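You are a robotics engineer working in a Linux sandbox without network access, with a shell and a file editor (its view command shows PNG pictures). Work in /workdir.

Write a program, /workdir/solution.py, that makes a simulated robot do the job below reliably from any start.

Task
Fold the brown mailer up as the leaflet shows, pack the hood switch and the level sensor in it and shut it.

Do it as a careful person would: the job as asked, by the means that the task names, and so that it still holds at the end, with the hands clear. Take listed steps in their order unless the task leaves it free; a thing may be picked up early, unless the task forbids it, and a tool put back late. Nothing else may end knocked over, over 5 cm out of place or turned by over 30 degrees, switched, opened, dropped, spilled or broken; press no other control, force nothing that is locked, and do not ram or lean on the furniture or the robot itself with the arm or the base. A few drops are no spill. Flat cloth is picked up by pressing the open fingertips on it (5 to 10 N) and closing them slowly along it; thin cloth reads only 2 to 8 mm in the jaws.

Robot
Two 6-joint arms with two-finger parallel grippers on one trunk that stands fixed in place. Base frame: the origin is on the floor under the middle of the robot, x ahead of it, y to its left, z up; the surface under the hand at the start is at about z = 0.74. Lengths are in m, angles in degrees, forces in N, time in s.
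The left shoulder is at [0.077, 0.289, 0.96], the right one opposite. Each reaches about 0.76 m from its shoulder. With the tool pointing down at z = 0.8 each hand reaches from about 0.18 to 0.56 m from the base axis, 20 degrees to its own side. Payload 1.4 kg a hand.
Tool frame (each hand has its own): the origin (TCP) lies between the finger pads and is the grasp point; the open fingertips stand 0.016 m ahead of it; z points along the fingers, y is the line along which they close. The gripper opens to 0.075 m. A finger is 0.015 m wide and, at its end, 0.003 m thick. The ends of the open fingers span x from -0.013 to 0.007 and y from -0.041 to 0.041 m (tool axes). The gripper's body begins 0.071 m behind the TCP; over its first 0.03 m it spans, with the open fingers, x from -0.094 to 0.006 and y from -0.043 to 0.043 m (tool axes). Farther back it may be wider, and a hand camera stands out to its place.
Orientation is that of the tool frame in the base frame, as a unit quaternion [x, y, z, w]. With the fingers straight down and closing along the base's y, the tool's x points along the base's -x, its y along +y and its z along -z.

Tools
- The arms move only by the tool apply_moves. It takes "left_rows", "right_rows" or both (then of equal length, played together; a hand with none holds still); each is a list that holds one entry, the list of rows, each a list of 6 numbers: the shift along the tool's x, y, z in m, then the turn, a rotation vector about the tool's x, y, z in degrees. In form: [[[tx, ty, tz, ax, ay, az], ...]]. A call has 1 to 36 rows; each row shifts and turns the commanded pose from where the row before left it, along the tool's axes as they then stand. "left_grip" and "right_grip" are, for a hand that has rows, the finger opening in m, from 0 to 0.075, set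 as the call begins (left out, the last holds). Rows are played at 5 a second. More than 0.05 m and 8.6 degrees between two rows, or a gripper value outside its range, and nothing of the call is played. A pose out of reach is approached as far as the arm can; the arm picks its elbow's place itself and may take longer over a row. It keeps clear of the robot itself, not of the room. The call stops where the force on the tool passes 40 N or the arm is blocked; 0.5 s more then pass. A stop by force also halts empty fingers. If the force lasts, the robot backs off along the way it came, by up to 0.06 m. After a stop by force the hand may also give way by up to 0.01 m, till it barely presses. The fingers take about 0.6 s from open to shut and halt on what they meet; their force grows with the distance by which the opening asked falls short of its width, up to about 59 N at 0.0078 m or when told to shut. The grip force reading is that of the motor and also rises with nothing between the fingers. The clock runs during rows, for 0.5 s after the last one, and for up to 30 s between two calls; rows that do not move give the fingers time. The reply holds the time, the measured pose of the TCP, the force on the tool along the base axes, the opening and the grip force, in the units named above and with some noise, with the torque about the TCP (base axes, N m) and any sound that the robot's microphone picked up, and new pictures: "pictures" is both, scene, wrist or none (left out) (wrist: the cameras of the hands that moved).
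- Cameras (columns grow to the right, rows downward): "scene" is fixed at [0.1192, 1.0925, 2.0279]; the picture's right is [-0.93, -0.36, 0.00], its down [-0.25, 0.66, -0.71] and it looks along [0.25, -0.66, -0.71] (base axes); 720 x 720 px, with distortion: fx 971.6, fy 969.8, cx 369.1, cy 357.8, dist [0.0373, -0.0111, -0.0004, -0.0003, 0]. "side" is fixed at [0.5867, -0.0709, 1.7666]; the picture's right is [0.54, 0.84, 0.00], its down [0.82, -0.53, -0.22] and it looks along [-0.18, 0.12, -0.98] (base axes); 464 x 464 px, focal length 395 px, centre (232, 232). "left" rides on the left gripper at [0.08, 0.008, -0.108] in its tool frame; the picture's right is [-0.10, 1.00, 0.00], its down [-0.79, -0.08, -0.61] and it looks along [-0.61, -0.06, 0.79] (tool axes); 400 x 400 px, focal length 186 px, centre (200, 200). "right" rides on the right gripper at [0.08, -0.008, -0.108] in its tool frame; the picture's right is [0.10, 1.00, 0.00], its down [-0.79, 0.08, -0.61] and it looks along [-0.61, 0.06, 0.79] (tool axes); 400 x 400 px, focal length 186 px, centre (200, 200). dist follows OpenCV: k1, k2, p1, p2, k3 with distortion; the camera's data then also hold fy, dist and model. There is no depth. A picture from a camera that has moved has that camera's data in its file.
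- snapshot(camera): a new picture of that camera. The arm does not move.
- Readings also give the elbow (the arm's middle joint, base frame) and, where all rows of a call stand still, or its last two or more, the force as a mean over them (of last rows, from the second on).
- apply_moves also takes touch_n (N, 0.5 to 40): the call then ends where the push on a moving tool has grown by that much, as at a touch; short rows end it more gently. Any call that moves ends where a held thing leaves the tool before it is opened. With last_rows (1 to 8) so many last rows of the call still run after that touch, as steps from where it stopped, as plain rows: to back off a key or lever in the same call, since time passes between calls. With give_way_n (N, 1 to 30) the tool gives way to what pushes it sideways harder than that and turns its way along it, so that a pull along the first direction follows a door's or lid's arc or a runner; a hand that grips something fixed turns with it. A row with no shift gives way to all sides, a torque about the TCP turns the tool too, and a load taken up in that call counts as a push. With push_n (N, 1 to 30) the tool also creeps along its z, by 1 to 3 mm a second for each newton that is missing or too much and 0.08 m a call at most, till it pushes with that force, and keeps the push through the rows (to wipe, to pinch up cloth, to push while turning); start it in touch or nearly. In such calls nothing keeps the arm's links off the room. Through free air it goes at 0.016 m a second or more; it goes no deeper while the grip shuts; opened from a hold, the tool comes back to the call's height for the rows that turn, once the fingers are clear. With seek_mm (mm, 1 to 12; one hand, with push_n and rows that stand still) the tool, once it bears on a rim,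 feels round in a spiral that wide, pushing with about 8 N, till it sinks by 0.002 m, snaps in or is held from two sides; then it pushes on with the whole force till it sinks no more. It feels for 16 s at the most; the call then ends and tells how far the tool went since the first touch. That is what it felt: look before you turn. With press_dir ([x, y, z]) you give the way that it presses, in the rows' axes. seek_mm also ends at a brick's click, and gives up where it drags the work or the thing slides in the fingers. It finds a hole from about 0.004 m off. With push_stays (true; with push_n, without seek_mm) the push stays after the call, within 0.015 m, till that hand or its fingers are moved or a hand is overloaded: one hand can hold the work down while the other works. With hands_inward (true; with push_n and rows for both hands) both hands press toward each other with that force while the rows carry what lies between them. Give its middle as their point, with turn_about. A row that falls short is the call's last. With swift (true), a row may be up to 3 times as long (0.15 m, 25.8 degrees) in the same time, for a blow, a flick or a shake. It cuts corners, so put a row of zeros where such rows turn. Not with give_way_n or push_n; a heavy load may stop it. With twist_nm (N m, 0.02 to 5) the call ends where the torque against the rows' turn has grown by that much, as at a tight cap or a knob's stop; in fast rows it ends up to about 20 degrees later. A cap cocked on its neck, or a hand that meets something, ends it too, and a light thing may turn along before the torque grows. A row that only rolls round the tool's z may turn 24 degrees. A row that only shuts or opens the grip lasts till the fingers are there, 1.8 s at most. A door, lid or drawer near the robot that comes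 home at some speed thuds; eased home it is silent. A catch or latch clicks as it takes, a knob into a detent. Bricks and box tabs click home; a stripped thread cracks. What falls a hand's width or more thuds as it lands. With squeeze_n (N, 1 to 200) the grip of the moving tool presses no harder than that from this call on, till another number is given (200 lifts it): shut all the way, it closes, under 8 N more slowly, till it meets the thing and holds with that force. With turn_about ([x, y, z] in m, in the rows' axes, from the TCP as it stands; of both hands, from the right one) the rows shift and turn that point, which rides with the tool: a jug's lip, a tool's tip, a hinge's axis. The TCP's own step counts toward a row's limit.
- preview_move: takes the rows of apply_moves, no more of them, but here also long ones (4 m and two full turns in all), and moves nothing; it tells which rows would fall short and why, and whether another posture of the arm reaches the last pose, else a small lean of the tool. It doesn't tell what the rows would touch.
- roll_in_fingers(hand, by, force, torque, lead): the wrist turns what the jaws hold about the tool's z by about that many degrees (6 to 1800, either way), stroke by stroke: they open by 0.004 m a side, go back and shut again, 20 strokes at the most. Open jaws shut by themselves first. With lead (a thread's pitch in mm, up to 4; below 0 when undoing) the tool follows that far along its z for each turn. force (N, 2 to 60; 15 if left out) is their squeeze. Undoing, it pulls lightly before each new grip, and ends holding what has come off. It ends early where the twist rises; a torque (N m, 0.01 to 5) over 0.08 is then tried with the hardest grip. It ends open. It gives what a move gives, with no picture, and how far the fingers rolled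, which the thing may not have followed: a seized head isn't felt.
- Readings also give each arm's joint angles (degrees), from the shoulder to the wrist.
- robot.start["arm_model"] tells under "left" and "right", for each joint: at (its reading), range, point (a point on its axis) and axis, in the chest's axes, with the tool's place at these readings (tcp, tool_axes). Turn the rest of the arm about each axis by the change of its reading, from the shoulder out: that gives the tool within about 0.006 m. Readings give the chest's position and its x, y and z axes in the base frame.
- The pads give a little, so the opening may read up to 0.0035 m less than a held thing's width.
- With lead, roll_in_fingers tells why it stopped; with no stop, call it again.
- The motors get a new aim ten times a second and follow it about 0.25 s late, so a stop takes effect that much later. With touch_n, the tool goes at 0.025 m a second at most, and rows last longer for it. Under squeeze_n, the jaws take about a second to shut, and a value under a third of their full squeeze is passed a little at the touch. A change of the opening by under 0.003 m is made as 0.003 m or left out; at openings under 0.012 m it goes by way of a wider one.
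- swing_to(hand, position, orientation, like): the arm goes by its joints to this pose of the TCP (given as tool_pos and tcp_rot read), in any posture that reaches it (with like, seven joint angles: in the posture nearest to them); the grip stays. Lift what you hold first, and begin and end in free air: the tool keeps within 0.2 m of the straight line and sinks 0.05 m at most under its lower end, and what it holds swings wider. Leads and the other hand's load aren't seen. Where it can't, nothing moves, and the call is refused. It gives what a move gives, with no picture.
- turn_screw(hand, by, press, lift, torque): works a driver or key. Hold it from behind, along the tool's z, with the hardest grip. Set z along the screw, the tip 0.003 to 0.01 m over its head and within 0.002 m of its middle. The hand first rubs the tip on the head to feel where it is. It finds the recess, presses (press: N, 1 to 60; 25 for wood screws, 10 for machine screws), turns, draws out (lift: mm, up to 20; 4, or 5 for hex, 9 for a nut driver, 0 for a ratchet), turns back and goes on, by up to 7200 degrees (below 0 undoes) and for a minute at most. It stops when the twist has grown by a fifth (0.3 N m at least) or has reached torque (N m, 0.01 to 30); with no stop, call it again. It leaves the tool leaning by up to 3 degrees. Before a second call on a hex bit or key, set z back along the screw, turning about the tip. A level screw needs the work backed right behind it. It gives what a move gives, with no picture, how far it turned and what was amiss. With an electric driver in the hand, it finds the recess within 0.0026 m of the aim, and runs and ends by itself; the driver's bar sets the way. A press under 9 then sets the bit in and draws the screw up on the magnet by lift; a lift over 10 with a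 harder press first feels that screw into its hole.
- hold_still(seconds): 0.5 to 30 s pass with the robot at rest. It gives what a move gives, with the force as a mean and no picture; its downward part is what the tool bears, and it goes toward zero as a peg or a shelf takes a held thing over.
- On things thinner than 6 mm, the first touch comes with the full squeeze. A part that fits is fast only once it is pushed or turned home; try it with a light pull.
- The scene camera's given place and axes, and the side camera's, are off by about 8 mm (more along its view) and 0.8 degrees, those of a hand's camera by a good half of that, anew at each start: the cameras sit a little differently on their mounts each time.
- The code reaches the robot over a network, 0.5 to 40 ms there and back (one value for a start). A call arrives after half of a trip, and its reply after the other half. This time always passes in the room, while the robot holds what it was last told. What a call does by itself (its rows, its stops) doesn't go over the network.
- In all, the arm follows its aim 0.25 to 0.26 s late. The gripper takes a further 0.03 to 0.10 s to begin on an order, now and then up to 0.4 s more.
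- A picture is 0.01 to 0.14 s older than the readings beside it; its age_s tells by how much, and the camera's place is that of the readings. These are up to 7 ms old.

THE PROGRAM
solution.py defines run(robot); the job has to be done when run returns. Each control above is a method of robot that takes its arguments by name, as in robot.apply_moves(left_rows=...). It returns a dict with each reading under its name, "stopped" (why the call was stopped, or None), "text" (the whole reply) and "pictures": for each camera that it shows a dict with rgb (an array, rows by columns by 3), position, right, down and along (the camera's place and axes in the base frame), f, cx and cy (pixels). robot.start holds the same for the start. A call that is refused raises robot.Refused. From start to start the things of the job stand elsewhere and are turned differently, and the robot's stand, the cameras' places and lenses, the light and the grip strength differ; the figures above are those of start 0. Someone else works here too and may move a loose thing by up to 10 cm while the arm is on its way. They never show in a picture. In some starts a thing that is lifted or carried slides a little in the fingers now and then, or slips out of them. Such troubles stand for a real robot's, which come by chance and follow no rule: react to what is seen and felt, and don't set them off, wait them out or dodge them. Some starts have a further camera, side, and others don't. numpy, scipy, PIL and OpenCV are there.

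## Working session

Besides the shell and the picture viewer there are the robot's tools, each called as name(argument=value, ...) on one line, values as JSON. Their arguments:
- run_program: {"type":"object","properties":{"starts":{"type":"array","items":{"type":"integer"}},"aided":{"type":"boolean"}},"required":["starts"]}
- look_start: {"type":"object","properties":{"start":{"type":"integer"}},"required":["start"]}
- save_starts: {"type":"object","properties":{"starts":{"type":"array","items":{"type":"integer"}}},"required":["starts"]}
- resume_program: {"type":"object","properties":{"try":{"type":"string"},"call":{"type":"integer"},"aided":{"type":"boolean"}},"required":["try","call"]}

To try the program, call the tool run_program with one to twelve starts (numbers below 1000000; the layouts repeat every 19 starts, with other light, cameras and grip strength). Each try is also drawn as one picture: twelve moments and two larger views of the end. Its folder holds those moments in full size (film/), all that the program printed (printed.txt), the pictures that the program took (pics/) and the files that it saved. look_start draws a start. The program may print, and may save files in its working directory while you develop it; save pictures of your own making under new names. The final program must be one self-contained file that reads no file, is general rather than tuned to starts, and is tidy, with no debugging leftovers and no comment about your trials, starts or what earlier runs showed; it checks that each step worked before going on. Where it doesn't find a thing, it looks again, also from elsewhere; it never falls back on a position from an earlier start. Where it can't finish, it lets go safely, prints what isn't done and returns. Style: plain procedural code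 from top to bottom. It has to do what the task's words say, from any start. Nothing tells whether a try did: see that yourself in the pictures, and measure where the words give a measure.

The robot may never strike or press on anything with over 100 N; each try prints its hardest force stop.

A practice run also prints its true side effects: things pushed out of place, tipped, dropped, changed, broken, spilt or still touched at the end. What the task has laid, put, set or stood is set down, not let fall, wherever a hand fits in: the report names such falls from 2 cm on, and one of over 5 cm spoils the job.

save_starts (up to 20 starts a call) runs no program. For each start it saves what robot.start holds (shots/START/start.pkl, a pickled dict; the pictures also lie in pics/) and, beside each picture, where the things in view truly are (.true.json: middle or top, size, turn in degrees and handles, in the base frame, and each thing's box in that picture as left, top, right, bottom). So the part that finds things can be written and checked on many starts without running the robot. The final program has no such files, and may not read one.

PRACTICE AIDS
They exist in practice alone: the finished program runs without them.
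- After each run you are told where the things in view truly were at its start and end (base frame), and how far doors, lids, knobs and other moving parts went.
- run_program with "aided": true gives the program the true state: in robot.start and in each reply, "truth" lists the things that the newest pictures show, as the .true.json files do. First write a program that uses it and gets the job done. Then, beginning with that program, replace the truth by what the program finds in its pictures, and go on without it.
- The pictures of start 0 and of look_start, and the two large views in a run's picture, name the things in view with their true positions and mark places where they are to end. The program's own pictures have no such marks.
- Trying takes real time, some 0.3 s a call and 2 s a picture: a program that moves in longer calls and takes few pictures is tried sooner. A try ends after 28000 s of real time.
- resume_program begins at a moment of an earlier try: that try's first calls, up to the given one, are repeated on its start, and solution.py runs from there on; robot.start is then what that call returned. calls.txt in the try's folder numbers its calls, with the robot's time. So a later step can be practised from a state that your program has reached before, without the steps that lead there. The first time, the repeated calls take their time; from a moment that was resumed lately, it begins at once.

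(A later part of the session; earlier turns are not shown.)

```bash
cd /workdir && cat src/20_model.py src/30_sight.py src/40_calibrate.py
```

```text
# ---------------------------------------------------------------- the mailer and the hands as shapes

CARD = 0.0028
MID = CARD / 2


def both_sides(half):
    return half + [(u, -v) for u, v in half[::-1] if v]


# name: parent, direction away from the hinge, the hinge's place along it, outline in mm on the flat blank.
# The base has a hinge too: the mailer tips about its rear edge.
PANELS = {
    'base': (None, -X, -0.05, both_sides([(-49, 88), (49, 88)])),
    'front': ('base', -X, 0.049, both_sides([(-93, 0), (-95, 6), (-99, 10), (-104.2, 11.3), (-104.2, 85), (-49, 85)])),
    'back': ('base', X, 0.049, both_sides([(49, 85), (104.2, 85)])),
    'lid': ('back', X, 0.1042, both_sides([(104.2, 77), (198, 77)])),
    'tuck': ('lid', X, 0.198, both_sides([(198, 73), (228, 72.7), (238, 69.7), (245, 62.5), (247.7, 52)])),
}
EAR = [(52.3, 85), (52.3, 127), (56, 130.3), (86.5, 130.3), (101, 105), (102.3, 85)]
for _side, _sign in SIDE.items():
    for _name, _parent, _hinge, _outline in (
            ('front ear', 'front', 0.085, [(-u, v) for u, v in EAR[::-1]]),
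            ('back ear', 'back', 0.085, EAR),
            ('wing', 'lid', 0.077,
             [(107, 77), (110.5, 90), (118, 101.5), (130, 113), (147, 123.5), (176, 123.5), (191.5, 77)]),
            ('outer', 'base', 0.0882, [(-50.3, 88.2), (-50.3, 143.2), (50.3, 143.2), (50.3, 88.2)]),
            ('top', _side + ' outer', 0.1432, [(-46.2, 143.2), (-46.2, 150.2), (46.2, 150.2), (46.2, 143.2)]),
            ('inner', _side + ' top', 0.1502,
             [(-46, 150.2), (-43.5, 204), (-9, 204), (-8, 207), (8, 207), (9, 204), (43.5, 204), (46, 150.2)])):
        PANELS[_side + ' ' + _name] = (_parent, _sign * Y, _hinge, [(u, _sign * v) for u, v in _outline[::_sign]])
NAMES = list(PANELS)
OUTLINES = {name: np.array([(u, v, 0) for u, v in panel[3]]) / 1000 + Z * MID for name, panel in PANELS.items()}
HINGES = {name: (away * place + Z * MID, np.cross(away, Z)) for name, (_, away, place, _) in PANELS.items()}


def panel(name, angles):
    """Where the panel of the flat blank has gone, in the mailer's frame."""
    if name is None:
        return np.eye(4)
    return panel(PANELS[name][0], angles) @ about(*HINGES[name], angles.get(name, 0))


def panel_at(name, a):
    return panel(name, {**S.angles, name: a})


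def block(xs, ys, zs):
    return np.array([(x, y, z) for x in xs for y in ys for z in zs])


def hand_blocks(width):
    """Corners of the convex parts of a hand, in the tool's axes: fingers, body, wrist, camera and its stalk."""
    fingers = [np.vstack([block((back, 0.007), (s * width / 2, s * (width / 2 + thick)), (z,))
                          for z, back, thick in part])
               for s in (-1, 1) for part in (((0.016, -0.003, 0.003), (-0.026, -0.042, 0.012)),
                                             ((-0.026, -0.042, 0.012), (-0.05, -0.09, 0.028), (-0.071, -0.09, 0.028)))]
    return fingers + [block((-0.094, 0.006), (-0.048, 0.048), (-0.06, -0.09)),
                      block((-0.08, -0.008), (-0.036, 0.036), (-0.09, -0.205)),
                      block((0.065, 0.1), (-0.022, 0.022), (-0.095, -0.128)),
                      block((-0.01, 0.07), (-0.012, 0.012), (-0.11, -0.135))]
# ---------------------------------------------------------------- pictures

def as_view(camera, picture):
    """A picture with its lens and the hands as they stand."""
    return SimpleNamespace(
        camera=camera, rgb=picture['rgb'], pose=camera_pose(picture),
        focal=np.array([picture['f'], picture.get('fy') or picture['f']]),
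        centre=np.array([picture['cx'], picture['cy']]) - 0.5,
        joints={hand: joints(hand) for hand in HANDS},
        openings={hand: opening(hand) for hand in HANDS})


def snap(camera):
    return as_view(camera, S.robot.snapshot(camera=camera)['pictures'][camera])


def hand_in(view, hand):
    return true_pose(hand, view.joints[hand])


def pixels(view, points):
    """Where points of the room show in the picture."""
    points = tf(inv(view.pose), points)
    return points[..., :2] / np.maximum(points[..., 2:], 0.004) * view.focal + view.centre


def rays(view, places):
    flat = (places - view.centre) / view.focal
    return np.concatenate([flat, np.ones_like(flat[..., :1])], -1) @ view.pose[:3, :3].T


def sample(image, places, outside=0.0):
    """The image's values at a table of pixel places."""
    return cv2.remap(image, np.float32(np.clip(places, -9, 2000)), None, cv2.INTER_LINEAR, borderValue=(outside,) * 3)


def develop(view):
    """Works out the camera's pose and the layers that the searches read."""
    if view.camera in HANDS:
        view.pose = hand_in(view, view.camera) @ S.mount[view.camera]
    hidden = np.zeros(view.rgb.shape[:2], np.uint8)
    for hand in HANDS:
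        T = hand_in(view, hand)
        for corners in hand_blocks(view.openings[hand])[:6 if hand == view.camera else 8]:
            corners = tf(T, corners)
            if hand == view.camera or tf(inv(view.pose), corners)[:, 2].min() > 0.02:
                cv2.fillConvexPoly(hidden, cv2.convexHull(np.int32(pixels(view, corners))), 1)
    view.clear = 1 - np.float32(cv2.dilate(hidden, np.ones((7, 7))))
    red, green, blue = cv2.split(cv2.GaussianBlur(np.float32(view.rgb), (0, 0), 0.7) + 5)
    brown = S.brown.get(view.camera, 0.5)
    view.hue, view.light = np.log(red / blue), np.log((red + green + blue) / 3)
    view.card = np.clip((0.16 - abs(np.minimum(view.hue - brown, (view.hue - brown) / 3))) / 0.08, -view.clear, 1)
    view.pale = np.float32(blue * np.exp(brown) - red)
    return view


def table_grid(xs, ys, z=0.0):
    return np.stack(np.meshgrid(xs, ys, [TABLE + z], indexing='ij'), -1)[:, :, 0]


def learn_brown(views):
    """The card is the reddest large thing in the middle of the table, whatever a camera's cast."""
    middle = table_grid(np.arange(0.2, 0.6, 0.005), np.arange(-0.3, 0.3, 0.005))
    for camera in {view.camera for view in views}:
        hues = np.ravel([sample(develop(view).hue, pixels(view, middle), np.nan)
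                         for view in views if view.camera == camera])
        brown = np.nanpercentile(np.r_[hues, 0.5], 94)
        S.brown[camera] = float(np.median(np.r_[hues[abs(hues - brown) < 0.1], brown]))
    return [develop(view) for view in views]


def search(score, middle, spread, count=3000):
    """The best of ever closer random tries, and its score."""
    dice = np.random.default_rng(0)
    middle, spread = np.array(middle), np.array(spread)
    tries = dice.uniform(-1, 1, (count, len(middle)))
    for width in (0.12, 0.07, 0.04, 0.02, 0.01):
        best = tries[np.argsort(-score(middle + spread * tries))[:10]]
        tries = np.vstack([best, *np.clip(best + width * dice.normal(size=(count // 100,) + best.shape), -1, 1)])
    scores = score(middle + spread * tries)
    return middle + spread * tries[scores.argmax()], scores.max()


def placed(tries, points):
    """The points of a thing that stands on the table at each x, y, yaw."""
    T = on_table(*tries.T)
    return points @ T[:, :3, :3].transpose(0, 2, 1) + T[:, None, :3, 3]


# ---------------------------------------------------------------- seeing the mailer

def blank_map():
    """Which panel lies at each mm of the flat blank."""
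    ids = np.full((512, 512), 255, np.uint8)
    for i, name in enumerate(NAMES):
        cv2.fillPoly(ids, [np.int32(np.round(OUTLINES[name][:, 1::-1] * 1000)) + 256], i)
    return ids


def rim_samples():
    """Points along all outlines: the panel, the point and the outward direction."""
    rows = []
    for i, corners in enumerate(OUTLINES.values()):
        following = np.roll(corners, -1, 0)
        up = Z * np.sign(np.cross(corners, following)[:, 2].sum())
        for a, b in zip(corners, following):
            n = int(np.linalg.norm(b - a) / 0.005)
            rows += [(i, a + (b - a) * (k + 0.5) / n, np.cross(unit(b - a), up)) for k in range(n)]
    return [np.array(column) for column in zip(*rows)]


def hangs_on(name, other):
    return name is not None and (name == other or hangs_on(PANELS[name][0], other))


BLANK = blank_map()
RIM_PANEL, RIM_POINT, RIM_OUT = rim_samples()
HANGS = np.array([[hangs_on(name, other) for other in NAMES] for name in NAMES])


def frames_of(M, angles):
    frames = {None: M}
    for name in NAMES:
        frames[name] = frames[PANELS[name][0]] @ about(*HINGES[name], angles[name])
    return np.array([frames[name] for name in NAMES])


def hits(view, frames, places):
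    """The depth at which the ray of each pixel first meets card, and the panel that it meets."""
    start = np.einsum('pji,pj->pi', frames[:, :3, :3], view.pose[:3, 3] - frames[:, :3, 3])[:, None]
    way = rays(view, places) @ frames[:, :3, :3]
    depth = (MID - start[..., 2]) / (way[..., 2] + 1e-9)
    spot = np.int32(np.clip((start + depth[..., None] * way)[..., :2] * 1000 + 256.5, 0, 511))
    depth[(BLANK[spot[..., 0], spot[..., 1]] != np.arange(len(NAMES))[:, None]) | (depth < 0)] = np.inf
    return depth.min(0), depth.argmin(0)


def outline(view, frames):
    """The edges that should show: panel, point, pixel, direction across, and whether other card lies behind."""
    T = frames[RIM_PANEL]
    point = np.einsum('nij,nj->ni', T[:, :3, :3], RIM_POINT) + T[:, :3, 3]
    out, face = np.einsum('nij,nj->ni', T[:, :3, :3], RIM_OUT), T[:, :3, 2]
    sight = point - view.pose[:3, 3]
    inside = point - 0.0015 * out
    seen = hits(view, frames, pixels(view, inside))[0] > tf(inv(view.pose), inside)[:, 2] - 0.002
    point = point - MID * face * np.sign((sight * face).sum(1) * (sight * out).sum(1))[:, None]
    place = pixels(view, point)
    across = unit(pixels(view, point + 0.001 * np.cross(out, face)) - place)[:, ::-1] * [1, -1]
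    across *= np.sign((across * (pixels(view, point + 0.001 * out) - place)).sum(1))[:, None]
    depth, behind = hits(view, frames, place + 3 * across)
    backed = np.isfinite(depth)
    rise = (rays(view, place + 3 * across) * np.minimum(depth, 9)[:, None] - sight) * face
    seen &= ~backed | (abs(rise.sum(1)) > 0.004) | (abs((frames[behind, :3, 2] * face).sum(1)) < 0.9)
    seen &= sample(view.clear, place + np.array([-2, 3])[:, None, None] * across).min(0) > 0.9
    return SimpleNamespace(panel=RIM_PANEL[seen], point=point[seen], place=place[seen], across=across[seen],
                           backed=backed[seen])


def edge_profiles(view, edges, reach):
    """How much the picture looks like each edge, from 0 to 1, at every half pixel across it."""
    steps = np.arange(-reach - 2.5, reach + 2.6, 0.5)
    places = edges.place[:, None] + steps[:, None] * edges.across[:, None]
    along = (edges.across[:, ::-1] * [1, -1])[:, None]
    layers = cv2.merge([view.card, view.pale, view.light])
    card, pale, light = sum(sample(layers, places + k * along, np.nan) for k in (-1.5, 0, 1.5)).transpose(2, 0, 1) / 3
    border = (pale[:, 7:-3] - pale[:, 3:-7]) / np.exp(light[:, 10:]) * 9 * np.clip(card[:, :-10] - card[:, 10:], 0, 1)
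    shade = abs(light[:, 7:-3] - light[:, 3:-7]) * 9 * np.clip(np.minimum(card[:, :-10], card[:, 10:]) + 0.5, 0, 1)
    strength = np.maximum(border, shade * edges.backed[:, None])
    return steps[5:-5], np.nan_to_num(strength)


def measure(view, edges, reach):
    """Offsets in pixels from the edges to where they show, their weights, and their leverage on a twist."""
    steps, strength = edge_profiles(view, edges, np.ceil(np.max(reach)) + 1)
    before, at, after = strength[:, :-2], strength[:, 1:-1], strength[:, 2:]
    merit = np.tanh(at) * (at >= before) * (at > after) * np.clip(1 - (steps[1:-1] / (np.c_[reach] + 1)) ** 2, 0, 1)
    best = np.arange(len(merit)), merit.argmax(1)
    before, at, after = before[best], at[best], after[best]
    offset = steps[1:-1][best[1]] + np.clip(0.25 * (after - before) / np.maximum(2 * at - before - after, 1e-6), -1, 1)
    weight = np.tanh(at) ** 2 * (merit[best] > 0.1) * np.where(edges.backed, 0.3, 1)
    slope = np.stack([((pixels(view, edges.point + 1e-5 * e) - edges.place) * edges.across).sum(1) * 1e5
                      for e in np.eye(3)], 1)
    return offset, weight, np.c_[slope, np.cross(edges.point, slope)]


def twists(point, axes):
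    """One column for a degree about each axis."""
    axes = np.atleast_2d(axes)
    return np.radians(np.c_[np.cross(point, axes), axes]).T


def loose(point, shift, angle):
    return np.c_[np.eye(6, 3) * shift, twists(point, np.eye(3)) * angle]


def solve(views, parts, gone, scale):
    """Robust step of unknowns, counted in their own doubts, that have gone so far already.

    Each view gives (slopes, offsets, weights, leverage), and its camera may be slightly off.
    """
    wobble = block_diag(*[part[3] @ loose(view.pose[:3, 3], 0.0005, 0.09) for view, part in zip(views, parts)])
    slopes, offset, weight = [np.concatenate([part[k] for part in parts]) for k in range(3)]
    slopes = np.c_[slopes, wobble]
    gone, step = np.r_[gone, np.zeros(wobble.shape[1])], np.zeros(slopes.shape[1])
    for width in scale * np.array([4, 3, 2, 1.5, 1, 1]):
        pull = slopes.T * weight / (width ** 2 + (offset - slopes @ step) ** 2) / 4
        step = np.linalg.solve(pull @ slopes + np.eye(len(step)), pull @ offset - gone)
    return step[:-wobble.shape[1]], (abs(offset - slopes @ step) < 1.5) & (weight > 0.05)


def find_mailer(views, spread):
    """Where the mailer, in the shape that it should have, covers the most card and the least of other things."""
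    frames, parts = frames_of(S.M, S.angles), []
    for view in views:
        places = np.stack(np.meshgrid(*[np.arange(-200, 900, 9.0)] * 2), -1).reshape(-1, 2)
        depth = hits(view, frames, places)[0]
        some = np.flatnonzero(np.isfinite(depth))
        some = some[::len(some) // 200 + 1]
        if len(some):
            points = view.pose[:3, 3] + rays(view, places[some]) * depth[some, None]
            parts.append((view, tf(inv(S.M), points), depth[some] ** 2 / (depth[some] ** 2).sum()))

    def score(tries):
        covered = [sample(view.card, pixels(view, placed(tries, points))) @ share for view, points, share in parts]
        return sum(covered, np.zeros(len(tries))) / len(views)

    best, covered = search(score, spot_of(S.M), spread)
    return on_table(*best), covered
# ---------------------------------------------------------------- calibration on the flat blank

def fingertip(view, side):
    """The pixel of the dark apex on one side of a hand's picture, and how well it stands out."""
    left = 172 + 55 * side
    patch = cv2.resize(np.exp(view.light[135:225, left:left + 60]), None, fx=4, fy=4, interpolation=cv2.INTER_CUBIC)
    dark, bright = np.percentile(patch[-60:], 8), np.median(patch[:120])
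    labels, stats = cv2.connectedComponentsWithStats(np.uint8(patch < (dark + bright) / 2))[1:3]
    rows, columns = np.nonzero(labels == np.argmax(stats[:, 4] * (np.arange(len(stats)) > 0)))
    apex = rows < rows.min() + 20
    return np.array([left + columns[apex].mean() / 4, 132 + rows[apex].mean() / 4]) - 0.375


def seat_camera(hand, views):
    """Shifts the camera on its mount so that the open fingertips show where they do."""
    middles = []
    for view in views:
        a, b = rays(view, np.array([fingertip(view, side) for side in (-1, 1)])) @ hand_in(view, hand)[:3, :3]
        depths = np.linalg.lstsq(np.c_[-a, b], Y * 0.0796, rcond=None)[0]
        if np.linalg.norm(np.c_[-a, b] @ depths - Y * 0.0796) < 0.0025:
            middles.append(np.c_[a, b] @ depths / 2)
    if middles:
        S.seat[hand][:3, 3] = [0.0059, 0, 0.0157] - np.median(middles, 0)
        adjust(hand, S.errors[hand])
    return bool(middles)


def camera_twists(view):
    """How each of the arm's errors moves its camera."""
    hand, errors, columns = view.camera, S.errors[view.camera], []
    unbent = view.joints[hand] + sag(view.joints[hand])
    for nudge in np.eye(len(errors)) / 100:
        adjust(hand, errors + nudge)
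        T = S.stand[hand] @ fk(hand, unbent + S.offset[hand]) @ S.mount[hand]
        columns.append(gap(T @ inv(view.pose), np.eye(4)) * 100)
    adjust(hand, errors)
    return np.transpose(columns)


def calibrate(views, reaches):
    """Fits the arms' errors and the blank's place to its outline in all views; tells what share of it fits."""
    views = [view for view in views if len(outline(develop(view), frames_of(S.M, S.angles)).panel) > 30]
    if not views:
        return 0
    effects = [np.kron(np.array(HANDS) == view.camera, camera_twists(view)) for view in views]
    for reach in reaches:
        frames, parts = frames_of(S.M, S.angles), []
        for view, effect in zip(views, effects):
            offset, weight, leverage = measure(view, outline(develop(view), frames), reach)
            parts.append((leverage @ np.c_[loose(S.M[:3, 3], 0.02, 4)[:, [0, 1, 5]], -effect], offset, weight, leverage))
        step, fits = solve(views, parts, np.r_[0, 0, 0, S.errors['left'], S.errors['right']], reach / 6)
        S.M = on_table(*(spot_of(S.M) + step[:3] * [0.02, 0.02, 4]))
        for hand, own in zip(HANDS, step[3:].reshape(2, -1)):
            adjust(hand, S.errors[hand] + own)
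    return fits.mean()
```

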